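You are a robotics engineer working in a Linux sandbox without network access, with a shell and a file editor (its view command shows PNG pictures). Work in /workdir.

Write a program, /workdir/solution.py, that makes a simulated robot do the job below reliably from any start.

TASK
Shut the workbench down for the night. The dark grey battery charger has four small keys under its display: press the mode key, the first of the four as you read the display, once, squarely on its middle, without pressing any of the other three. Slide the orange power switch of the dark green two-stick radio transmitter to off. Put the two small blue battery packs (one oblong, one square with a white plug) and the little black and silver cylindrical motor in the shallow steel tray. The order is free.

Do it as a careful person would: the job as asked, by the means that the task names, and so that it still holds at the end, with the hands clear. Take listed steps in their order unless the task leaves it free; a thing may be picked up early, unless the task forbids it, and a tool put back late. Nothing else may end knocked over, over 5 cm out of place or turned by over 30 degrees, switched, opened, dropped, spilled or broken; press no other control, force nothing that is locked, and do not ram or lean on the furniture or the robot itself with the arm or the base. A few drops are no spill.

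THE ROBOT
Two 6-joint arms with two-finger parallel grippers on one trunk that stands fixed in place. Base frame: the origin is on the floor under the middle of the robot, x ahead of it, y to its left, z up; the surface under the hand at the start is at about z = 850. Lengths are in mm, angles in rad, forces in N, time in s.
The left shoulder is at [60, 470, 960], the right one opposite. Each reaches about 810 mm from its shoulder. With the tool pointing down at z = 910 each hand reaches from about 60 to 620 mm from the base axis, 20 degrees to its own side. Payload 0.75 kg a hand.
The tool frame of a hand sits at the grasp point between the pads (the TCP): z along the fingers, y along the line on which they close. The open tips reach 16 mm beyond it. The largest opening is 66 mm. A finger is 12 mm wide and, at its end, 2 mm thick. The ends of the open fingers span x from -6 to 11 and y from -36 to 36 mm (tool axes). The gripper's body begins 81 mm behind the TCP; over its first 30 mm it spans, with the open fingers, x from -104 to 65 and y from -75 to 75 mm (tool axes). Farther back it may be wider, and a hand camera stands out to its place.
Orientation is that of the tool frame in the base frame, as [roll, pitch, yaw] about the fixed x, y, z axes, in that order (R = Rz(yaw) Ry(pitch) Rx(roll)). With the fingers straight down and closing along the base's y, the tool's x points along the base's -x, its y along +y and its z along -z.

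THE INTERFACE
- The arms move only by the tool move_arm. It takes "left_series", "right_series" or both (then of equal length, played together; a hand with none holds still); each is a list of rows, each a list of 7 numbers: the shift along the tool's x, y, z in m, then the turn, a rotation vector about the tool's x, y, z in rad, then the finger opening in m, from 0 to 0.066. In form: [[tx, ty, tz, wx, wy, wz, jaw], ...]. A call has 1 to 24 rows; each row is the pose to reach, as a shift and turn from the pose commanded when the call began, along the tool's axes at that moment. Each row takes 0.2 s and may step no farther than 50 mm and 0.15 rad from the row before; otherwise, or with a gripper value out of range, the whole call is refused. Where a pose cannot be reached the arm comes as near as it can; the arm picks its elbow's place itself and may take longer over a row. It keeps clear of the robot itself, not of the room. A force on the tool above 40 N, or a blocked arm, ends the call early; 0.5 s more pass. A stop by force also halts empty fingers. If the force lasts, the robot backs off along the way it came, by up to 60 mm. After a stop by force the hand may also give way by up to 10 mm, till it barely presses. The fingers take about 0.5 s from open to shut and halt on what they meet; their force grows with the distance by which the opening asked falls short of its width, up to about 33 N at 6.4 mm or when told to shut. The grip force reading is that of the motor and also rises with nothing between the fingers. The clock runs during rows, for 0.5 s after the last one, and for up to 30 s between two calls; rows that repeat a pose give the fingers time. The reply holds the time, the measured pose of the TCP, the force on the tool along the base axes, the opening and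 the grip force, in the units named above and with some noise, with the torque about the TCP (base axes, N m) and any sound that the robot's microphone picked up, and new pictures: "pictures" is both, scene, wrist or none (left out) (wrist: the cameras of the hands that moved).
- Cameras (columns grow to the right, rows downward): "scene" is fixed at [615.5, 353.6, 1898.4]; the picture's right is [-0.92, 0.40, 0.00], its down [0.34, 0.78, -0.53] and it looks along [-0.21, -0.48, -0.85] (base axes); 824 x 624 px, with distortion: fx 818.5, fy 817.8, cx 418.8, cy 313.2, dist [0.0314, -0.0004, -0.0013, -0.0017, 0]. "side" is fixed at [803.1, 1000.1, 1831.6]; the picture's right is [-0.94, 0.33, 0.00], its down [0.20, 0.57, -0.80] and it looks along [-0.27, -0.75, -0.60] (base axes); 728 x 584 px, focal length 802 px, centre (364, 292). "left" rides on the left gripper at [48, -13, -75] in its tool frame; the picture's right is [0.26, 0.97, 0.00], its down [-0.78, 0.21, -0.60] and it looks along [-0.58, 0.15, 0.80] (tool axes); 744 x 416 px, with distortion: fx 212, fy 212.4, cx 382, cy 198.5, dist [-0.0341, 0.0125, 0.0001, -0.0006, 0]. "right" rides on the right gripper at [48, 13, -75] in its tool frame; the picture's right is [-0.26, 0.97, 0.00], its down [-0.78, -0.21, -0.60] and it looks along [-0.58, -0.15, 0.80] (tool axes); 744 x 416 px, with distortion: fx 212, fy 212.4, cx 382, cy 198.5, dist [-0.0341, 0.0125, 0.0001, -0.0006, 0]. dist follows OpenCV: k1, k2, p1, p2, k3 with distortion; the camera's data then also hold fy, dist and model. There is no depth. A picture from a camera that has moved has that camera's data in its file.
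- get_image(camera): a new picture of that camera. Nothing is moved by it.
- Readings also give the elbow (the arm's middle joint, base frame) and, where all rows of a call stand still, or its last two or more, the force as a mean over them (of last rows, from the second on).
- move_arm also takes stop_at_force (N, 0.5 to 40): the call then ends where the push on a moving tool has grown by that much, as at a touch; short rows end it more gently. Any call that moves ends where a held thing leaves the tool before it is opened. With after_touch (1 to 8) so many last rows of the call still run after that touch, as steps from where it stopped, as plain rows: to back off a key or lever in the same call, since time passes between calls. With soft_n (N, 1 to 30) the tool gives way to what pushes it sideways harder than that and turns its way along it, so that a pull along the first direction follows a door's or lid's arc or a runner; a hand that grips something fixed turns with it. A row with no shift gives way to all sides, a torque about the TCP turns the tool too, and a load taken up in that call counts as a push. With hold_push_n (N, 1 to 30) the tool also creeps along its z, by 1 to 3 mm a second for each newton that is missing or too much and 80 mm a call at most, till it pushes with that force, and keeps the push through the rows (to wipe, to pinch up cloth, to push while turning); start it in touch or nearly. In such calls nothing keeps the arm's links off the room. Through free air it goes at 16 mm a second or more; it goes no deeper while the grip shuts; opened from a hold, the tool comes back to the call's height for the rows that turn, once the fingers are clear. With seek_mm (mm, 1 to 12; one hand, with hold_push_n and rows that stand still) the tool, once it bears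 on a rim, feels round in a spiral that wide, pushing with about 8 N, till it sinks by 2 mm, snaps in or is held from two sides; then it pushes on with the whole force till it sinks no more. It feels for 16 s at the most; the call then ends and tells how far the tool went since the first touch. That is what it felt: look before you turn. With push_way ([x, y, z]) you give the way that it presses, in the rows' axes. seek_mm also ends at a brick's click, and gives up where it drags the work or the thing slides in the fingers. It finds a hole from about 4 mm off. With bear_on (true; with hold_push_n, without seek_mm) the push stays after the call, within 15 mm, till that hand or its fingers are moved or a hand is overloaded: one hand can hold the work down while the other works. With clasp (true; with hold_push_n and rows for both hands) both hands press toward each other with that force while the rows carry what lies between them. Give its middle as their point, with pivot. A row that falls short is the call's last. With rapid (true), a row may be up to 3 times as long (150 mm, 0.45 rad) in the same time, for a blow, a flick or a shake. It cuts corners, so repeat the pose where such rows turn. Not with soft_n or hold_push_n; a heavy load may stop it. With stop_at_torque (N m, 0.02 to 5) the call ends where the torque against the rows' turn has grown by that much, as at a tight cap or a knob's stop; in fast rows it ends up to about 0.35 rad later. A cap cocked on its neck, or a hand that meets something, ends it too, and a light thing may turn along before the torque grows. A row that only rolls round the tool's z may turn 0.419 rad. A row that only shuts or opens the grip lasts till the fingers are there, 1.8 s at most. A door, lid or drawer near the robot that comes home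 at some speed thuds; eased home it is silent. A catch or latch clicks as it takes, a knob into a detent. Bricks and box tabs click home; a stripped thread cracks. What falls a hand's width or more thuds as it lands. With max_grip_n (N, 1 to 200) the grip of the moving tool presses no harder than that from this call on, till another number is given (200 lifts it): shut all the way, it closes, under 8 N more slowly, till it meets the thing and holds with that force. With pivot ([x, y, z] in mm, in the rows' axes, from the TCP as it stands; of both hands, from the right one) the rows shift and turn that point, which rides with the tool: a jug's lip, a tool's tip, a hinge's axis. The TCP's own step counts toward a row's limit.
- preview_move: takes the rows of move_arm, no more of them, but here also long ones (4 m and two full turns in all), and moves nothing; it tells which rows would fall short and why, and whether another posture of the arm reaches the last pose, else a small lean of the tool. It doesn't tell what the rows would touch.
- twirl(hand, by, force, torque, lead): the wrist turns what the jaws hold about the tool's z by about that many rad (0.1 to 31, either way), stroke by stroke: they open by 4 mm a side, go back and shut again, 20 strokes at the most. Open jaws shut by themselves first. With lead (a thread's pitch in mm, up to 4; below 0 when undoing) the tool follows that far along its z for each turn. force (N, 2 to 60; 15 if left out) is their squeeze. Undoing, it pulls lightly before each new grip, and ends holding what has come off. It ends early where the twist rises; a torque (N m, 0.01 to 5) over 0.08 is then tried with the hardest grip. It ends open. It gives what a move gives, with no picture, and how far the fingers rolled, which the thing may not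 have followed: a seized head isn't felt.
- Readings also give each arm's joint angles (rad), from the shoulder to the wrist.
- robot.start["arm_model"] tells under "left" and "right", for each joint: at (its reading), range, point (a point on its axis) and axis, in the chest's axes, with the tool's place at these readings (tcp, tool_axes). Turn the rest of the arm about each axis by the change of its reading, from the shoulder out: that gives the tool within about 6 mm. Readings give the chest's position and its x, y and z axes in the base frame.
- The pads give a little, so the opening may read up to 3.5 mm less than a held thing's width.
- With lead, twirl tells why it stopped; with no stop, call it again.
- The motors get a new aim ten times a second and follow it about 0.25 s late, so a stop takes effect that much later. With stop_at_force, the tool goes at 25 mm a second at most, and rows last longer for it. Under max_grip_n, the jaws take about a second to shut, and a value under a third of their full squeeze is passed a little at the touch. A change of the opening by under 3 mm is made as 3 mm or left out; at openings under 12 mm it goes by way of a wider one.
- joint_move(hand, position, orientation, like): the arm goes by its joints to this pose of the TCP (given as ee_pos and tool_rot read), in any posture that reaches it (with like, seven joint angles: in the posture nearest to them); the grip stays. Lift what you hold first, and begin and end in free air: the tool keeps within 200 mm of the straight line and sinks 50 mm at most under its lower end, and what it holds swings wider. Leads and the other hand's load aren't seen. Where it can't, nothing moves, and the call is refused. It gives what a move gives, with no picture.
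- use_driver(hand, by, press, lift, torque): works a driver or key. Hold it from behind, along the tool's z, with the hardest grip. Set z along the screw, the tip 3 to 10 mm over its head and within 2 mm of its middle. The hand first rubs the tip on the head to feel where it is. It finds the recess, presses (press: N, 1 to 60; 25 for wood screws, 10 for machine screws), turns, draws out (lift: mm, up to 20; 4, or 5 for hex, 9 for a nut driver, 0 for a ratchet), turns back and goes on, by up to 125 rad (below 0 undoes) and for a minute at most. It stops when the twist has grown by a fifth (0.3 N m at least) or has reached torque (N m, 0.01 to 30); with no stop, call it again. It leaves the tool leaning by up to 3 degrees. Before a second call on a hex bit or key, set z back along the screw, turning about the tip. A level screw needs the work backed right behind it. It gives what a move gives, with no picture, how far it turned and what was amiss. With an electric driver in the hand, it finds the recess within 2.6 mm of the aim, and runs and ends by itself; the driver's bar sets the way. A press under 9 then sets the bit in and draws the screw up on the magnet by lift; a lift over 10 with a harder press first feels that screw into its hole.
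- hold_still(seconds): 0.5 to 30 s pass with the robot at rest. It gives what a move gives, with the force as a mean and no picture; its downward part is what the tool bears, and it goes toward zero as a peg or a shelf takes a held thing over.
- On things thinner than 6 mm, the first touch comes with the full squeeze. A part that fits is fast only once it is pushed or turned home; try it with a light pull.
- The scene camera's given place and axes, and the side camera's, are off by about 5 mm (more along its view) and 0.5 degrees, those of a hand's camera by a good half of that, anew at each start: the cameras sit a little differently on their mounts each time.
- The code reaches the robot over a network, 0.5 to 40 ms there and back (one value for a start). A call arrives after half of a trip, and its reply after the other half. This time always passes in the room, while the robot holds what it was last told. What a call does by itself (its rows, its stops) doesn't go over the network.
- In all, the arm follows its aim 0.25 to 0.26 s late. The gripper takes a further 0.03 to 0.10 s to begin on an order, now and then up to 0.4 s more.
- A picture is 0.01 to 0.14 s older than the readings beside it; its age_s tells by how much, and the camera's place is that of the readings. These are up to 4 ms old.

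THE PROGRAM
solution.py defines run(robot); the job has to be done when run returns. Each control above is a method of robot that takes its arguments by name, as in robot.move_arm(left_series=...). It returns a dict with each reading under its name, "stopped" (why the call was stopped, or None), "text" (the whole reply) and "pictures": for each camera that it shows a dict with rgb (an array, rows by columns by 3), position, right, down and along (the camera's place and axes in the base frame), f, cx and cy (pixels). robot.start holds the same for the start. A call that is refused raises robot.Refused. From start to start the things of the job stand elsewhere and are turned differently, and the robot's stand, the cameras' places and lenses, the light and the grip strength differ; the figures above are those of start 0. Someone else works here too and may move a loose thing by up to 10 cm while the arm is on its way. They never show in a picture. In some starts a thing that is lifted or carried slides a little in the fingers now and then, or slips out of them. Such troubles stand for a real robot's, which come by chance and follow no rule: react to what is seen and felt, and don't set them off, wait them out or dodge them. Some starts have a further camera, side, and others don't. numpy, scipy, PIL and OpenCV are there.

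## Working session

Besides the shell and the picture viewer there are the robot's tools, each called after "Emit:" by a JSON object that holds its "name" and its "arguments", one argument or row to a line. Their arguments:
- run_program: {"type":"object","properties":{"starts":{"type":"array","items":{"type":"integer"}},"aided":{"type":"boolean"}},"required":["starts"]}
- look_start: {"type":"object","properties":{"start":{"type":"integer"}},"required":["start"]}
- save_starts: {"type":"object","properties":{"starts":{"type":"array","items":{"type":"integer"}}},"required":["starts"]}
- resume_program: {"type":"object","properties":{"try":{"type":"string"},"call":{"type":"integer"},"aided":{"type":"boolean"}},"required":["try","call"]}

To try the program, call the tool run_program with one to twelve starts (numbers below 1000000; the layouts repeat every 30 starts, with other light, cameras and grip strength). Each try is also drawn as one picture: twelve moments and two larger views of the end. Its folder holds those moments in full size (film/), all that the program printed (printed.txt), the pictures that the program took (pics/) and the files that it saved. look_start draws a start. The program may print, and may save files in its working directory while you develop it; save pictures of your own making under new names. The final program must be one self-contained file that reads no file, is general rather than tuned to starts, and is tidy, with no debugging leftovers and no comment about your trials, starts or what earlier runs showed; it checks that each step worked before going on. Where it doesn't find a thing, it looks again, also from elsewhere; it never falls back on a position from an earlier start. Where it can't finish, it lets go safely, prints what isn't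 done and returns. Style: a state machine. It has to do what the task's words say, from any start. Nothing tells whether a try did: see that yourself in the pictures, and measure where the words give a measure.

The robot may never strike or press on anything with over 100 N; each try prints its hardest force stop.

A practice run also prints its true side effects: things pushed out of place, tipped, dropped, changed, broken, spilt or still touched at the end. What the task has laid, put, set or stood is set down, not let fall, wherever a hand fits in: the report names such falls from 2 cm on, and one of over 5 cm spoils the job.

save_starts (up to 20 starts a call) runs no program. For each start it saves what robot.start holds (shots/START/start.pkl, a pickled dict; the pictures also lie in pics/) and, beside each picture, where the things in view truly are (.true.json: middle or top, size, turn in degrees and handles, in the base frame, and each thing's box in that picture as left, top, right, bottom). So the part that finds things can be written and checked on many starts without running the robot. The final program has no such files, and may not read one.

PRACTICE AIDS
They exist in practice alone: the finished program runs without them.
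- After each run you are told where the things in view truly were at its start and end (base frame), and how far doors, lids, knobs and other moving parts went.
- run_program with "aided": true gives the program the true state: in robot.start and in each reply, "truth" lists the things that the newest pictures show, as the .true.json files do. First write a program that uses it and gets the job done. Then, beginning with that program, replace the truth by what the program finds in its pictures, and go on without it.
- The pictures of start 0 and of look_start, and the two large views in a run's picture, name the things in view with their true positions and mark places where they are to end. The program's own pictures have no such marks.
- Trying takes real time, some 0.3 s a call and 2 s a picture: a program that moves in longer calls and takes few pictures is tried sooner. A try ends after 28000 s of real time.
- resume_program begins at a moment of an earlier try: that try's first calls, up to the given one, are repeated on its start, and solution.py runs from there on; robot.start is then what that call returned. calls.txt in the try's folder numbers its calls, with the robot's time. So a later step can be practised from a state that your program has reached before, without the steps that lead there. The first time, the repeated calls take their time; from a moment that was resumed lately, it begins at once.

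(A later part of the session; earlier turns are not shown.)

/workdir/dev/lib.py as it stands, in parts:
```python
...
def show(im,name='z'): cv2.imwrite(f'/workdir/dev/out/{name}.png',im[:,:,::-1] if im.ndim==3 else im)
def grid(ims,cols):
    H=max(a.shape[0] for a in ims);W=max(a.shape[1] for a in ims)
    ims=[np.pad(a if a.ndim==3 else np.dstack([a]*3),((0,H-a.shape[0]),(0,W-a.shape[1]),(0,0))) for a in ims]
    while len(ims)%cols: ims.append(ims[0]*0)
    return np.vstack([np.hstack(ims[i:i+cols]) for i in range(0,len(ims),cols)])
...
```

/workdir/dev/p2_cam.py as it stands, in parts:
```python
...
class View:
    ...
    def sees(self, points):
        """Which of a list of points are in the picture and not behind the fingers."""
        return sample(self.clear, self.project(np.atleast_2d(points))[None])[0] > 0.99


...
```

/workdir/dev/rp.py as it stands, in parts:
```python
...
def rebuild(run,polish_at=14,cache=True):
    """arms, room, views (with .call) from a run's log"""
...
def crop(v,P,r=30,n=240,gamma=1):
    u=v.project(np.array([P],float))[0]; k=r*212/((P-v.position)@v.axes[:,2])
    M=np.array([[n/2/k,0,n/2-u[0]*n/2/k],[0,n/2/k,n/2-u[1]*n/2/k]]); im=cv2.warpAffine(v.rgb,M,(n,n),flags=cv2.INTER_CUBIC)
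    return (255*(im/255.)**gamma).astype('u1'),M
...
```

```bash
cd /workdir/dev; cat p5_plan.py x1.py tail.py rp.py m7.py model.py
```

```text
# ---------------------------------------------------------------------------------------------- planning

SIGHT = unit(np.array([-0.36, 0.0, 1.0]))
HOVER, CARRY = 50.0, TRAY_RIM + 10


def short_of(wanted, have):
    return np.maximum(0, wanted - have)


def strain(q):
    """A cost for nearly stretched elbows, where friction shows as a large force."""
    return 60 * short_of(0.55, q[..., 2])


def reachable(*postures):
    return np.flatnonzero(~np.isnan(sum(postures)).any(-1))


def plan_look(arm, point, distance, way):
    """The cheapest safe posture from which the hand camera sees a point along a certain way, and its cost."""
    heading, lean, roll, farther = combinations(deg(np.arange(-90, 91, 18)), deg(np.arange(0, 61, 12)),
                                                deg(np.arange(-180, 180, 20)), [1, 1.25, 1.6])
    R = tool_frame(heading, lean, roll)
    q = arm.posture(R, point - R @ arm.seat - (distance * farther)[:, None] * (R @ SIGHT))
    k = reachable(q)
    if not k.size:
        return None, np.inf
    gap = arm.clearance(q[k], hand_points(OPEN)[::2])
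    cost = (np.degrees(np.arccos(np.clip(R[k] @ SIGHT @ unit(way), -1, 1))) + 40 * (farther[k] - 1) + strain(q[k])
            + 4 * np.abs(q[k] - arm.q).max(1) + 2 * short_of(35, gap) + np.where(gap < 18, np.inf, 0))
    return q[k[cost.argmin()]], cost.min()


@dataclass
class Grasp:
    """A pose in which the fingers stand on either side of an item; load and middle are the item in tool axes."""
    arm: Arm
    name: str
    R: np.ndarray
    tcp: np.ndarray
    widths: tuple
    opening: float
    load: np.ndarray
    middle: np.ndarray
    cost: float


def plan_grasps(arm, name, fit):
    """The ways in which an arm can take an item, the best first."""
    shape, grasps = ITEMS[name], []
    surface = fit.to_base(np.vstack([box_surface(*box, pitch=7) for box in shape.boxes]))
    flip, lean, tilt = combinations([0, np.pi], deg(np.arange(-36, 37, 6)), deg([-10, 0, 10]))
    for (direction, least, most, dislike), spare in ((grip, spare) for grip in shape.grips for spare in (16, 8)):
        R = turn(2, fit.yaw + direction + flip - np.pi / 2) @ turn(0, tilt) @ turn(1, np.pi - lean)
        tips, tcp = tip_points(most + spare), fit.position - R @ PAD
        lowest = (tips @ flipped(R))[..., 2].min(1) + tcp[:, 2]
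        tcp = tcp + R[..., 2] * ((fit.position[2] - shape.height + 1.5 - lowest) / R[:, 2, 2])[:, None]
        stages = [arm.posture(R, tcp + by) for by in (0, -HOVER * R[..., 2], CARRY * UP)]
        k = reachable(*stages)
        if not k.size:
            continue
        body = np.min([arm.clearance(q[k], hand_points(most + spare, -25), name) for q in stages], axis=0)
        fingers = arm.room.distance(tips @ flipped(R[k]) + tcp[k, None], name).min(1)
        cost = (dislike + (16 - spare) + 0.3 * np.degrees(np.abs(lean[k])) + 1.2 * np.degrees(np.abs(tilt[k]))
                + 2 * short_of(20, body) + 6 * short_of(4, fingers) + strain(stages[2][k])
                + 3 * np.abs(stages[1][k] - arm.q).max(1))
        grasps += [Grasp(arm, name, R[i], tcp[i], (least, most), most + spare, (surface - tcp[i]) @ R[i],
                         (fit.position - tcp[i]) @ R[i], c) for i, c in zip(k[body > 0], cost[body > 0])]
    return sorted(grasps, key=lambda grasp: grasp.cost)


@dataclass
class Delivery:
    """The path that carries an item to above a free place in the tray, and the pose in which it is let go."""
    path: np.ndarray
    R: np.ndarray
    tcp: np.ndarray
    cost: float


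def plan_delivery(grasp, R0, tcp0, tray):
    """From a pose at carrying height to the best place in the tray, with the item kept level; None if there is none."""
    arm, room = grasp.arm, grasp.arm.room
    spin, u, v = combinations(deg(np.arange(-180, 181, 15)), np.arange(-44, 45, 8.0), np.arange(-24, 25, 8.0))
    R = turn(2, spin) @ R0
    tcp = tray.to_base(np.c_[u, v, 0 * u]) - R @ grasp.middle
    tcp[:, 2] = grasp.tcp[2] + TRAY_FLOOR
    down, above = arm.posture(R, tcp), arm.posture(R, tcp + CARRY * UP)
    k = reachable(down, above)
    if not k.size:
        return None
    low = np.vstack([grasp.load[::2], tip_points(grasp.widths[1] + 8)[::3]])
    margin = room.distance(low @ flipped(R[k]) + tcp[k, None], grasp.name).min(1)
    cost = 4 * short_of(8, margin) + 0.15 * (44 - np.abs(u[k])) + 2 * np.abs(spin[k]) + strain(above[k])
    for i, c in sorted(zip(k[margin > 0], cost[margin > 0]), key=lambda pair: pair[1])[:60:2]:
        body = arm.clearance(down[i], hand_points(grasp.opening, -25), grasp.name)
        path = plan_carry(grasp, R0, tcp0, spin[i], tcp[i] + (CARRY - TRAY_FLOOR) * UP) if body > 8 else None
        if path is not None:
            return Delivery(path, R[i], tcp[i], c)
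    return None


def plan_carry(grasp, R0, tcp0, spin, tcp1):
    """A level path for a held item: straight if that is clear, else round or, at last, over what is in the way."""
    arm = grasp.arm
    share = np.linspace(0, 1, 30)[:, None]
    R = turn(2, share[:, 0] * spin) @ R0
    start, end = tcp0 + R0 @ grasp.middle, tcp1 + R[-1] @ grasp.middle
    aside = np.cross(UP, unit(end - start + [1e-6, 0, 0]))
    for swerve, rise in ((0, 0), (35, 0), (-35, 0), (70, 0), (-70, 0), (110, 0), (-110, 0), (0, 18)):
        bow = np.sin(np.pi * share) ** 0.7 * (swerve * aside + rise * UP)
        path = arm.posture(R, start + share * (end - start) + bow - R @ grasp.middle)
        if np.isnan(path).any() or np.abs(np.diff(path, axis=0)).max() > 0.6:
            continue
        gaps = np.minimum(arm.clearance(path, hand_points(grasp.widths[1], -25), grasp.name) - 7,
                          arm.clearance(path, np.vstack([grasp.load, tip_points(grasp.widths[1])]), grasp.name))
        if gaps.min() > min(7, gaps[0] - 1):
            return path
    return None


def plan_fetch(arms, name, fit, tray):
    """The grasp that makes taking an item and setting it in the tray easiest; None if there is none."""
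    best, lowest = None, np.inf
    for arm in arms:
        failed = set()
        for grasp in plan_grasps(arm, name, fit)[:80]:
            slant = tuple(np.round(grasp.R[2], 2))
            if grasp.cost >= lowest or slant in failed:
                continue
            delivery = plan_delivery(grasp, grasp.R, grasp.tcp + CARRY * UP, tray)
            if delivery is None:
                failed.add(slant)
            elif grasp.cost + delivery.cost < lowest:
                best, lowest = grasp, grasp.cost + delivery.cost
                if delivery.cost < 14:
                    break
    return best


def plan_slide(arm, radio, knob):
    """Tool axes, and the places of the TCP before and after the closed fingertips have pushed the switch off."""
    lean, tilt, flip = combinations(deg(np.arange(-12, 25, 4)), deg(np.arange(-24, 25, 4)), [0, np.pi])
    R = turn(2, radio.yaw) @ turn(0, tilt) @ tool_frame(0, lean, flip)
    edge = np.where(flip[:, None] == 0, [9.0, 0, TIP], [-2.0, 0, TIP])
    start, end = (radio.to_base([x + KNOB_SIZE[0] / 2, knob[1], 0]) + 2.5 * UP - np.einsum("nij,nj->ni", R, edge)
                  for x in (knob[0] + 6, SWITCH_OFF))
    stages = [arm.posture(R, tcp) for tcp in (start, end, start + HOVER * UP)]
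    k = reachable(*stages)
    if not k.size:
        return None, np.inf
    body = np.min([arm.clearance(q[k], hand_points(0, -20)) for q in stages], axis=0)
    cost = np.degrees(np.abs(lean[k]) + 0.6 * np.abs(tilt[k])) + 4 * flip[k] + 3 * short_of(18, body) + strain(stages[2][k])
    i = k[cost.argmin()]
    return (R[i], start[i], end[i]), cost.min()


def press_pose(R, panel):
    """The place of the TCP at which the fingertips' end edge lies on the middle of the mode key."""
    normal = panel.to_base(on_panel(0, 0, 1)) - panel.position
    lower_side = -np.sign(R[..., 1] @ normal)
    return panel.to_base(on_panel(0, 0, KEY_RISE)) - R @ PAD - R[..., 1] * lower_side[..., None], normal


def plan_press(arm, panel):
    """Tool axes that meet the key as squarely as reach and surroundings allow, with the tips' edge flat on it."""
    normal = panel.to_base(on_panel(0, 0, 1)) - panel.position
    heading, lean, flip = combinations(panel.yaw + deg(np.arange(-60, 61, 3)), deg(np.arange(20, 66, 1.5)), [1, -1])
    fingers = tool_frame(heading, lean, 0)[..., 2]
    edge = unit(np.cross(fingers, normal) + 1e-9) * flip[:, None]
    R = np.stack([edge, np.cross(fingers, edge), fingers], -1)
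    tcp = press_pose(R, panel)[0]
    stages = [arm.posture(R, tcp + 12 * out * normal - back * fingers) for out, back in ((0, 0), (1, 0), (1, 25), (1, 55))]
    k = reachable(*stages)
    if not k.size:
        return None, np.inf
    gap = np.min([arm.clearance(q[k], hand_points(0, -30)) for q in stages], axis=0)
    cost = np.degrees(np.arccos(-fingers[k] @ normal)) + 1.5 * short_of(16, gap) + strain(stages[0][k])
    return R[k[cost.argmin()]], cost.min()

# Place of the TCP, then heading, lean and roll in degrees, for the right hand; the left one mirrors them.
SURVEY = [(280, -330, 1110, 0, 0, 0), (300, -130, 1110, 50, 10, 30), (390, -30, 1115, 70, 25, 110),
          (520, -160, 1115, 20, 38, 145), (370, -290, 1150, -5, 25, 0), (430, -480, 1115, 30, 15, -60),
          (560, -330, 1120, 25, 42, -145)]
np.set_printoptions(precision=1,suppress=True,linewidth=170)
def job(robot):
    room=Room(); arms=[Arm(robot,s,room) for s in ('right','left')]; cal=Calibration(arms); R,L=arms
    TT={t['name']:t for t in robot.start['truth'] if 'centre' in t}
    def goto(arm,x,y,z,h,l,r,**kw):
        m=1 if arm.side=='right' else -1
        q=arm.posture(tool_frame(deg(h*m),deg(l),deg(r*m)),np.array([x,y*m,z]),(0,0,0)); arm.travel(q,**kw)
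    def park(arm): goto(arm,260,-600,1130,-30,0,0)
    def look(arm,point,dist,want,roll=None):
        h,l,r=combinations(deg(np.arange(-90,91,15)),deg(np.arange(0,61,10)),deg(np.arange(-180,180,15)))
        Rm=tool_frame(h,l,r); ray=unit(np.array([-0.25,0,1.])); q=arm.posture(Rm,point,arm.seat+ray*dist); ok=~np.isnan(q[:,0]); q=q[ok]; d=Rm[ok]@ray
        cost=np.degrees(np.arccos(d@unit(np.array(want,float))))+3*np.abs(q-arm.q).max(1); i=np.argsort(cost)[:500]
        c=arm.clearance(q[i],hand_points(arm.jaw)); k=np.argmin(cost[i]+3*np.maximum(0,30-c))
        if c[k]<15: print('no view',point); return
        arm.travel(q[i[k]],pictures='wrist'); v=arm.view(); n=cal.add(v,8); room.carve(v); return q[i[k]]
    for a in arms: a.anchor()
    park(R) if R.point(np.zeros(3))[1]>-330 else 0
    for arm in (L,R):
        for p in SURVEY:
            goto(arm,*p,pictures='wrist'); n=cal.add(arm.view(),26); print(n,end=' ')
        if arm is L: park(L)
    print('polish',cal.polish())
    for v in cal.views: room.carve(v)
    room.update()
    for a in arms: print(a.side,np.degrees(a.error[:9]),a.error[9:])
    key=np.array(TT['charger mode key']['handles'][0]); sw=np.array(TT['radio power switch']['handles'][0])
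    look(R,key,300,[.5,.1,-.8]); room.update(); look(R,key,220,[.5,0,-.8]); room.update(); look(R,key,180,[.5,0,-.8])
    for nm in ('steel parts tray','flat battery pack','small battery pack','brushless motor'):
        p=np.array(TT[nm]['centre'])
        if p[1]<30:
            look(R,p,200,[0,0,-1]); look(R,p,170,[.4,.3,-1])
    tip=np.array([3,0,16.]); E=[]
    for p in ([330,-420,900],[420,-450,900],[300,-250,980]):
        q=R.posture(tool_frame(0,0,0),np.array(p)+60*UP,tip); R.travel(q)
        for dz,pace in ((30,15),(0,10),(0,10),(0,10)):
            R.line(tip,np.array(p)+dz*UP,tool_frame(0,0,0),pace=pace); E.append(R.point(tip)-p-dz*UP)
        print(*E[-4:])
    R.line(tip,R.point(tip)+120*UP); park(R)
    look(L,sw,250,[0,0,-1]); look(L,sw,160,[0,0,-1]); look(L,sw,140,[.5,0,-1]); look(L,sw,140,[-.1,-.5,-1])
    for nm in ('flat battery pack','small battery pack','brushless motor'):
        p=np.array(TT[nm]['centre'])
        if p[1]>=30:
            look(L,p,200,[0,0,-1]); look(L,p,170,[.4,-.3,-1])
    for a in arms: print(a.side,np.degrees(a.error[:9]),a.error[9:])
    STATE.update(seen=[a.friction.seen for a in arms],err=[a.error for a in arms])
def run(robot): job(robot)


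import pickle as _pk, time as _tm, traceback as _tb
STATE={}
class _Log:
    def __init__(s,robot): s._r=robot; s.start=robot.start; s.Refused=robot.Refused; s.log=[('start',{},robot.start)]
    def __getattr__(s,n):
        def f(**kw):
            r=getattr(s._r,n)(**kw); s.log.append((n,kw,r))
            if r.get('stopped'): print('[stopped %d]'%(len(s.log)-1),r['stopped'][:200])
            for l in r['text'].split('\n'):
                if 'sound' in l or 'micro' in l or 'heard' in l: print('[%d]'%(len(s.log)-1),l[:200])
            return r
        return f
_run=run
def run(robot):
    p=_Log(robot); t=_tm.process_time()
    try: _run(p)
    except Exception: print(_tb.format_exc()[-1200:])
    finally:
        print('cpu %.0f calls %d'%(_tm.process_time()-t,len(p.log))); _pk.dump((p.log,STATE),open('log.pkl','wb'))
import sys,pickle,glob,os,time,lib
for f in sorted(glob.glob('/workdir/dev/p[0-9]_*.py')): exec(compile(open(f).read(),f,'exec'))
np.set_printoptions(precision=1,suppress=True,linewidth=190)
from lib import show,grid
def rebuild(run,polish_at=14,cache=True):
    """arms, room, views (with .call) from a run's log"""
    log,ST=pickle.load(open(f'/workdir/runs/{run}/log.pkl','rb'))
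    class Rb: start=log[0][2]
    room=Room(); arms={s:Arm(Rb,s,room) for s in ('right','left')}; V=[]
    if 'err' in ST:
        for a,e in zip(arms.values(),ST['err']): a.error=e
    for i,(n,kw,r) in enumerate(log[1:],1):
        for s,a in arms.items():
            if s+'_ee_pos' in r: a.take(r)
            if s in (r.get('pictures') or {}): v=View(a,r['pictures'][s]); v.call=i; v.opening=a.opening; V.append(v)
    st=int(run.split('start')[1]); TT=lib.truth(st%30)
    if 'truth' in log[0][2]: TT.update({t['name']:t for t in log[0][2]['truth'] if 'centre' in t})
    return arms,room,V,TT,log,ST
def crop(v,P,r=30,n=240,gamma=1):
    u=v.project(np.array([P],float))[0]; k=r*212/((P-v.position)@v.axes[:,2])
    M=np.array([[n/2/k,0,n/2-u[0]*n/2/k],[0,n/2/k,n/2-u[1]*n/2/k]]); im=cv2.warpAffine(v.rgb,M,(n,n),flags=cv2.INTER_CUBIC)
    return (255*(im/255.)**gamma).astype('u1'),M
def hmap(room,k=2):
    h=np.where(room.solid.any(2),(room.solid*np.arange(1,43)).max(2),0)[::-1,::-1]
    im=cv2.applyColorMap((h*6).astype('u1'),cv2.COLORMAP_TURBO)[:,:,::-1].copy(); im[h==0]=0
    return cv2.resize(im,None,fx=k,fy=k,interpolation=cv2.INTER_NEAREST)
from rp import *
import model
from scipy.spatial import cKDTree
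NM={'square pack':'flat battery pack','oblong pack':'small battery pack','motor':'brushless motor','tray':'steel parts tray','tx':'radio power switch','charger':'charger mode key'}
for run in sys.argv[1:]:
    arms,room,V,TT,log,ST=rebuild(run); S=V[:14]; t=time.time()
    for v in S: room.carve(v)
    F=spot({'tray':TRAY,'tx':TRANSMITTER},S,np.array([410,-100]),(190,480),lambda p:True,0.5)
    F.update(spot(ITEMS,S,np.array([410,-100]),(190,480),lambda p:True,0.3)); SH=dict(ITEMS,tray=TRAY,tx=TRANSMITTER)
    print(run,'%.1fs'%(time.time()-t))
    for n,f in F.items():
        P=np.array(TT[NM[n]]['centre'])+([28,0,0] if n=='tx' else 0); near=sorted([v for v in V if v.sees(P)[0]],key=lambda v:np.linalg.norm(v.position-P))[:2]
        h=[SH[n].settle([v],f) for v in near]
        print('  %-11s %.2f'%(n,f.score),(f.position-P)[:2],'%.0f |'%np.degrees(f.yaw),*['%.2f %s %.0f'%(k.score,(k.position-P)[:2],np.degrees(k.yaw)) for k in h],TT[NM[n]].get('yaw'))
        room.note(n,h[0],SH[n].boxes); F[n]=h[0]
    K=np.array(TT['charger mode key']['centre']); f=CHARGER.search(S,np.array([700,-100]),(160,480)); good=[]
    for v in V:
        if v.sees(K)[0] and np.linalg.norm(v.position-K)<330:
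            g=CHARGER.settle([v],f,False); good.append((g.score,v,g))
    print('  charger',*['%.2f'%g[0] for g in good]); panel=max(good,key=lambda g:g[0])[2]
    for s_,v,g in good:
        if s_>0.06: room.open_cone(panel.position,v.position)
    for v in V[14:]: room.carve(v)
    room.update(); A=arms['right']; t=time.time(); R,c=plan_press(A,panel); tcp,n=press_pose(R,panel); q=A.posture(R,tcp)
    tree=cKDTree(np.vstack(model.CAR)+panel.position)
    def true_gap(q):
        e,w,R,p=A.chain.links(q); H=hand_points(0,-30)@R.T+p; return tree.query(H)[0].min(),tree.query(np.linspace(e,w,30))[0].min()-26,H[:,2].min()-853
    print('  press cost %.0f off normal %.0f'%(c,np.degrees(np.arccos(-R[:,2]@n))),np.degrees(q),'map gap %.0f'%A.clearance(q,hand_points(0,-30)),'model',np.array(true_gap(q)),np.array(true_gap(A.posture(R,tcp+12*n-55*R[:,2]))),'%.1fs'%(time.time()-t))
    for n in ITEMS:
        t=time.time(); g=plan_fetch(list(arms.values()),n,F[n],F['tray'])
        if g is None: print('  ',n,'NONE'); continue
        d=plan_delivery(g,g.R,g.tcp+CARRY*UP,F['tray']); mid=d.tcp+d.R@g.middle
        print('  ',n,g.arm.side,'cost %.0f %.0f'%(g.cost,d.cost),g.R[2],g.opening,F['tray'].to_own(mid),'%.1fs'%(time.time()-t))
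        X=d.R@g.R.T; room.things[n]=(Fit(mid,F[n].yaw+np.arctan2(X[1,0],X[0,0]),1),room.things[n][1])
    print('  slide',[round(plan_slide(a,F['tx'],np.array([-28.5,0,3]))[1]) if np.isfinite(plan_slide(a,F['tx'],np.array([-28.5,0,3]))[1]) else None for a in arms.values()])
from lib import *
def box(c,s,R=np.eye(3),d=5):
    g=[np.linspace(-a/2,a/2,max(2,int(a/d)+1)) for a in s]; P=np.stack(np.meshgrid(*g),-1).reshape(-1,3)
    P=P[(np.abs(np.abs(P)-np.array(s)/2)<1e-6).any(1)]; return P@R.T+c
def cyl(c,r,w,ax,d=4):
    ax=np.array(ax,float); ax/=np.linalg.norm(ax); u=np.cross(ax,[0.3,0.1,1]); u/=np.linalg.norm(u); v=np.cross(ax,u); P=[]
    for t in np.linspace(-w/2,w/2,int(w/d)+2):
        for rr in ([r] if abs(t)<w/2-1e-6 else np.linspace(1,r,int(r/d)+1)):
            for a in np.linspace(0,2*np.pi,int(6.3*rr/d)+2): P.append(c+ax*t+rr*(u*np.cos(a)+v*np.sin(a)))
    return np.array(P)
Rc=rotv([0.26,0,0]); ax=[0,.966,.259]
CAR=[cyl(np.array(c,float),29,22,ax) for c in ([-178,-68,83],[-178,-170,55],[-30,-68,83],[-30,-170,55])]
CAR+=[box([-100,-119,84],[235,50,30],Rc),box([-222,-119,80],[14,84,20],Rc),box([22,-119,84],[10,84,20],Rc),box([-81,-121,106],[36,50,24],Rc),box([-84,-56,120],[20,62,3],Rc),box([-69,-46,126],[11,16,7],Rc),box([-103,-66,105],[9,12,9],Rc),cyl(np.array([-102,-108,20.]),9,100,[0,0,1]),box([-102,-108,-25],[70,70,10])]
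CAR+=[box([-79,-80,66],[12,12,30])]
HAND=[box([0,0,-86],[38,150,26]),box([0,0,-97],[66,110,4]),box([-3,0,-117],[52,48,40]),box([-78,0,-120],[48,44,26],rotv([0,np.radians(25),0])),box([-42,0,-127],[30,22,20]),box([0,0,-176],[40,52,80]),box([0,0,-65],[38,54,18]),box([1,0,-47],[56,54,16]),box([0,0,-25],[36,34,4])]
def stalk(sg): return box([54,14*sg,-83],[16,16,16],np.array([[-0.26*sg,0.97,0],[-0.78,-0.21*sg,-0.6],[-0.58,-0.15*sg,0.8]]).T)
def overlay(cam,sets,crop=None,k=3):
    P=np.vstack(sets); uv=cam.proj(P); x0,y0=np.maximum(uv.min(0)-15,0).astype(int); x1,y1=(uv.max(0)+15).astype(int)
    im=cam.rgb[y0:y1,x0:x1]; k=600/max(im.shape[:2]); im=cv2.resize((255*(im/255.)**0.6).astype('u1'),None,fx=k,fy=k,interpolation=cv2.INTER_CUBIC)
    for S in sets:
        u=(cam.proj(S)-[x0,y0]+0.5)*k; cv2.polylines(im,[cv2.convexHull(u.astype('i4'))],True,(0,255,0),1)
    return im
if __name__=='__main__':
    ims=[]
    for i,c in ((0,'scene'),(24,'scene'),(8,'scene'),(25,'scene'),(10,'scene'),(22,'side')):
        s=load(i); k=np.array(truth(i)['charger mode key']['centre']); ims.append(overlay(Cam(s['pictures'][c]),[S+k for S in CAR]))
    a=grid(ims,3); ims=[]
    for i in (10,2,25):
        s=load(i); T=pose(s,'left'); ims.append(overlay(Cam(s['pictures']['scene']),[S@T[:3,:3].T+T[:3,3] for S in HAND+[stalk(-1),box([0,0,16],[10,70,1])]]))
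    b=grid(ims,3); W=max(a.shape[1],b.shape[1]); show(np.vstack([np.pad(x,((0,0),(0,W-x.shape[1]),(0,0))) for x in (a,b)]))
```

View /workdir/start0/pics/000_scene.png

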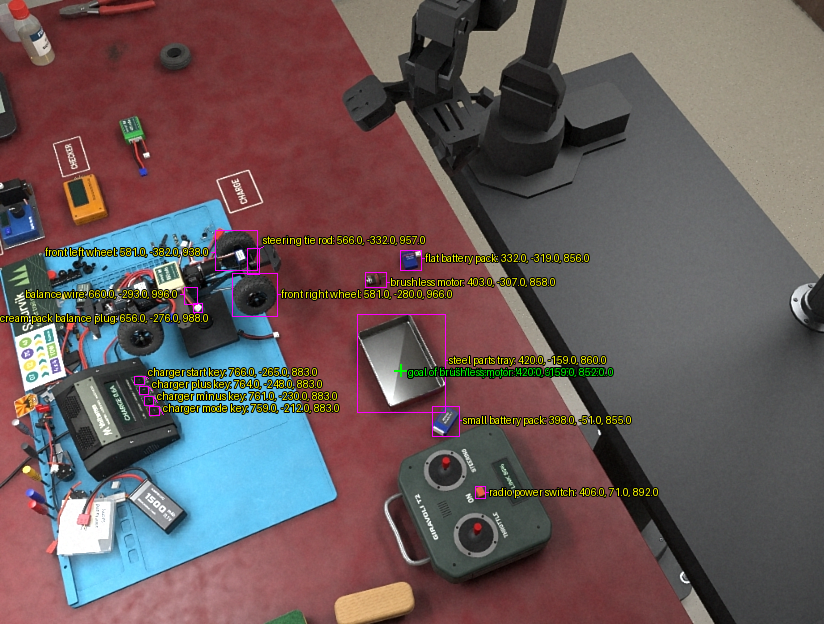

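```bash
cd /workdir/dev; cat lib.py; ls ../runs; cat ../shots/0/pics/*scene.true.json | head -c 3000
```

```text
import numpy as np, cv2, pickle, json, glob
from scipy.spatial.transform import Rotation as Rot
from scipy.optimize import least_squares
class Cam:
    def __init__(s,p,dR=None,dt=None):
        s.rgb=p.get('rgb')
        s.c=np.array(p['position'],float)
        R=np.array([p['right'],p['down'],p['along']],float).T
        u,_,vt=np.linalg.svd(R); s.R=u@vt
        s.f=np.array([p['f'],p.get('fy',p['f'])]); s.pp=np.array([p['cx'],p['cy']],float)
        s.d=np.array(p.get('dist',np.zeros(5)),float)
        s.K=np.array([[s.f[0],0,s.pp[0]],[0,s.f[1],s.pp[1]],[0,0,1]])
    def moved(s,w,t=(0,0,0)):
        import copy
        o=copy.copy(s); o.R=Rot.from_rotvec(w).as_matrix()@s.R; o.c=s.c+np.array(t); return o
    def proj(s,X):
        X=np.asarray(X,float); q=(X-s.c)@s.R
        x=q[...,0]/q[...,2]; y=q[...,1]/q[...,2]; r2=x*x+y*y
        k1,k2,p1,p2,k3=s.d; g=1+r2*(k1+r2*(k2+r2*k3))
        return np.stack([x*g+2*p1*x*y+p2*(r2+2*x*x),y*g+p1*(r2+2*y*y)+2*p2*x*y],-1)*s.f+s.pp
    def ray(s,uv):
        uv=np.asarray(uv,float); n=cv2.undistortPointsIter(uv.reshape(-1,1,2),s.K,s.d,None,None,(3,30,1e-8)).reshape(-1,2)
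        d=np.c_[n,np.ones(len(n))]@s.R.T; d/=np.linalg.norm(d,axis=1,keepdims=True)
        return d.reshape(uv.shape[:-1]+(3,))
    def onz(s,uv,z):
        d=s.ray(uv); return s.c+d*((z-s.c[2])/d[...,2])[...,None]
def load(i): return pickle.load(open(f'/workdir/shots/{i}/start.pkl','rb'))
def truth(i,cam=None):
    T={}
    for f in glob.glob(f'/workdir/shots/{i}/pics/*{cam or ""}.true.json'):
        for t in json.load(open(f))['things']:
            if 'centre' in t: T[t['name']]=t
    return T
def ortho(cam,x0,x1,y0,y1,res,z=850,img=None):
    xs=np.arange(x1,x0,-res); ys=np.arange(y1,y0,-res)
    X,Y=np.meshgrid(xs,ys,indexing='ij'); P=np.stack([X,Y,np.full_like(X,z,dtype=float)],-1)
    uv=cam.proj(P); q=(P-cam.c)@cam.R
    bad=(q[...,2]<10)|(np.hypot(q[...,0],q[...,1])>2.3*q[...,2]); uv[bad]=-10
    return cv2.remap(cam.rgb if img is None else img,uv[...,0].astype('f4'),uv[...,1].astype('f4'),cv2.INTER_CUBIC)
def show(im,name='z'): cv2.imwrite(f'/workdir/dev/out/{name}.png',im[:,:,::-1] if im.ndim==3 else im)
def grid(ims,cols):
    H=max(a.shape[0] for a in ims);W=max(a.shape[1] for a in ims)
    ims=[np.pad(a if a.ndim==3 else np.dstack([a]*3),((0,H-a.shape[0]),(0,W-a.shape[1]),(0,0))) for a in ims]
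    while len(ims)%cols: ims.append(ims[0]*0)
    return np.vstack([np.hstack(ims[i:i+cols]) for i in range(0,len(ims),cols)])
def rotv(w): return Rot.from_rotvec(w).as_matrix()
J6=[0,1,3,4,5,6]
class Kin:
    def __init__(s,start,h):
        m=start['arm_model'][h]; s.q0=np.array(m['at'])[J6]; s.rng=np.array(m['range'])[J6]
        s.pt=np.array(m['point'])[J6]+[0,0,960]; ax=np.array(m['axis'])[J6]; s.ax=ax/np.linalg.norm(ax,axis=1,keepdims=True)
        s.T0=np.eye(4); u,_,vt=np.linalg.svd(np.array(m['tool_axes']).T); s.T0[:3,:3]=u@vt; s.T0[:3,3]=np.array(m['tcp'])+[0,0,960]
    def fk(s,q,full=False):
        T=np.eye(4); ax=[];pt=[];Ts=[]
        for a,p,d in zip(s.ax,s.pt,q-s.q0):
            ax.append(T[:3,:3]@a); pt.append(T[:3,:3]@p+T[:3,3])
            E=np.eye(4); E[:3,:3]=cv2.Rodrigues(a*d)[0]; E[:3,3]=p-E[:3,:3]@p; T=T@E; Ts.append(T)
        T=T@s.T0
        if full: return T,np.array(ax),np.array(pt)
        return T
    def jac(s,q):
        T,ax,pt=s.fk(q,True); return T,np.c_[np.cross(ax,T[:3,3]-pt),ax].T
    def ik(s,T,q):
        q=np.array(q,float)
        for _ in range(40):
            C,J=s.jac(q); e=np.r_[T[:3,3]-C[:3,3],200*Rot.from_matrix(T[:3,:3]@C[:3,:3].T).as_rotvec()]; J[3:]*=200
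            if np.linalg.norm(e)<1e-3: break
            d=np.linalg.solve(J.T@J+1*np.eye(6),J.T@e); q+=d*min(1,0.3/np.abs(d).max())
        return q,np.linalg.norm(e)
def pose(r,h):
    T=np.eye(4); T[:3,:3]=Rot.from_euler('xyz',r[h+'_tool_rot']).as_matrix(); T[:3,3]=r[h+'_ee_pos']; return T
def joints(r,h): return np.array(r[h+'_joint angles'])[J6]
def rowT(row):
    T=np.eye(4); T[:3,:3]=rotv(row[3:6]); T[:3,3]=np.array(row[:3])*1000; return T
003_start0
004_start0
005_start13
005_start3
005_start4
005_start8
006_start0
006_start19
006_start2
006_start9
{"time_s": 0.0, "things": [{"name": "charger mode key", "centre": [759.0, -212.0, 883.0], "handles": [[758.0, -212.0, 885.0]], "moves": "slides", "axis": [0.43, 0.06, -0.9], "now": -0.0, "shut_open": [0.0, 1.0], "box": [149, 406, 159, 415]}, {"name": "radio power switch", "centre": [406.0, 71.0, 892.0], "handles": [[406.0, 71.0, 894.0]], "moves": "slides", "axis": [1.0, 0.0, 0.0], "now": 10.0, "shut_open": [0.0, 10.0], "box": [475, 486, 485, 498]}, {"name": "flat battery pack", "centre": [332.0, -319.0, 856.0], "size": [30.0, 31.0, 13.0], "yaw": 83.0, "tilt": 0, "foot_top_z": [850.0, 863.0], "box": [400, 250, 421, 270]}, {"name": "steel parts tray", "top": [420.0, -159.0, 852.0], "size": [108.0, 66.0], "yaw": -90.0}, {"name": "small battery pack", "centre": [398.0, -51.0, 855.0], "size": [38.0, 23.0, 10.0], "yaw": -146.0, "tilt": 0, "foot_top_z": [850.0, 860.0], "box": [432, 406, 459, 436]}, {"name": "brushless motor", "centre": [403.0, -307.0, 858.0], "size": [16.0, 21.0, 15.0], "yaw": 85.0, "tilt": 1, "foot_top_z": [850.0, 865.0], "box": [365, 272, 386, 287]}, {"name": "charger minus key", "centre": [761.0, -230.0, 883.0], "handles": [[760.0, -230.0, 885.0]], "moves": "slides", "axis": [0.43, 0.06, -0.9], "now": -0.0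, "shut_open": [0.0, 1.0], "box": [144, 396, 153, 405]}, {"name": "charger plus key", "centre": [764.0, -248.0, 883.0], "handles": [[763.0, -248.0, 885.0]], "moves": "slides", "axis": [0.43, 0.06, -0.9], "now": -0.0, "shut_open": [0.0, 1.0], "box": [139, 386, 148, 394]}, {"name": "charger start key", "centre": [766.0, -265.0, 883.0], "handles": [[766.0, -266.0, 885.0]], "moves": "slides", "axis": [0.43, 0.06, -0.9], "now": -0.0, "shut_open": [0.0, 1.0], "box": [134, 376, 144, 384]}, {"name": "steering tie rod", "centre": [566.0, -332.0, 957.0], "moves": "turns", "axis": [0.0, -0.26, 0.97], "pivot": [566.0, -368.0, 948.0], "now": -0.0, "shut_open": [0.0, 30.0], "box": [247, 248, 259, 274]}, {"name": "front right wheel", "centre": [581.0, -280.0, 966.0], "moves": "turns", "axis": [0.0, -0.97, -0.26], "pivot": [581.0, -280.0, 966.0], "now": -0.0, "shut_open": [0.0, 360.0], "box": [232, 273, 277, 316]}, {"name": "steel parts tray", "centre": [420.0, -159.0, 860.0], "size": [130.0, 85.0, 20.0], "yaw": -90.0, "tilt": 0, "foot_top_z": [850.0, 870.0], "box": [357, 314, 445, 412]}, {"name": "front left wheel", "centre": [581.0, -382.0, 938.0], "moves": "turns", "axis": [0.0, -0.97, -0.26], "pivot": [581.0, -382.0, 938.0], "now": -0.0, "shut_open": [0.0, 360.0], "box": [215, 230, 257, 270]}, {"name": "pickup body shell", "centre": [689.0, 455.0, 888.0], "size": [104.0, 250.0, 77.0], "yaw": -90.0, "tilt": 0, "foot_top_z": [850.0, 927.0]}, {"name": "cream pack balance plug", "centre": [656.0, -276.0, 988.0], "size": [4.0, 9.0, 8.0], "yaw": -35.0, "tilt": 44, "foot_top_z": [983.0, 993.0], "box": [193, 303, 202, 312]}, {"name": "balance wire", "centre": [660.0, -293.0, 996.0], "corners": [[663.0, -309.0, 996.0], [656.0, -279.0, 990.0], [656.0, -2
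```

```bash
cd /workdir/dev; cat > n1.py <<'E'
from rp import *
ims=[]
for run in ['006_start0','006_start2','006_start9','006_start19']:
    arms,room,V,TT,log,ST=rebuild(run)
    P=np.array(TT['brushless motor']['centre']); near=sorted([v for v in V if v.sees(P)[0]],key=lambda v:np.linalg.norm(v.position-P))[:2]
    for v in near:
        im,M=crop(v,P,r=32,n=200,gamma=0.7); row=[im]
        for c in ('metal','red','ground'):
            row.append((255*(cv2.warpAffine(v.cues[c].astype('f4'),M,(200,200))+.5)).clip(0,255).astype('u1'))
        ims+=row
show(grid(ims,8))
E
python n1.py
```

```text
(no output)
```

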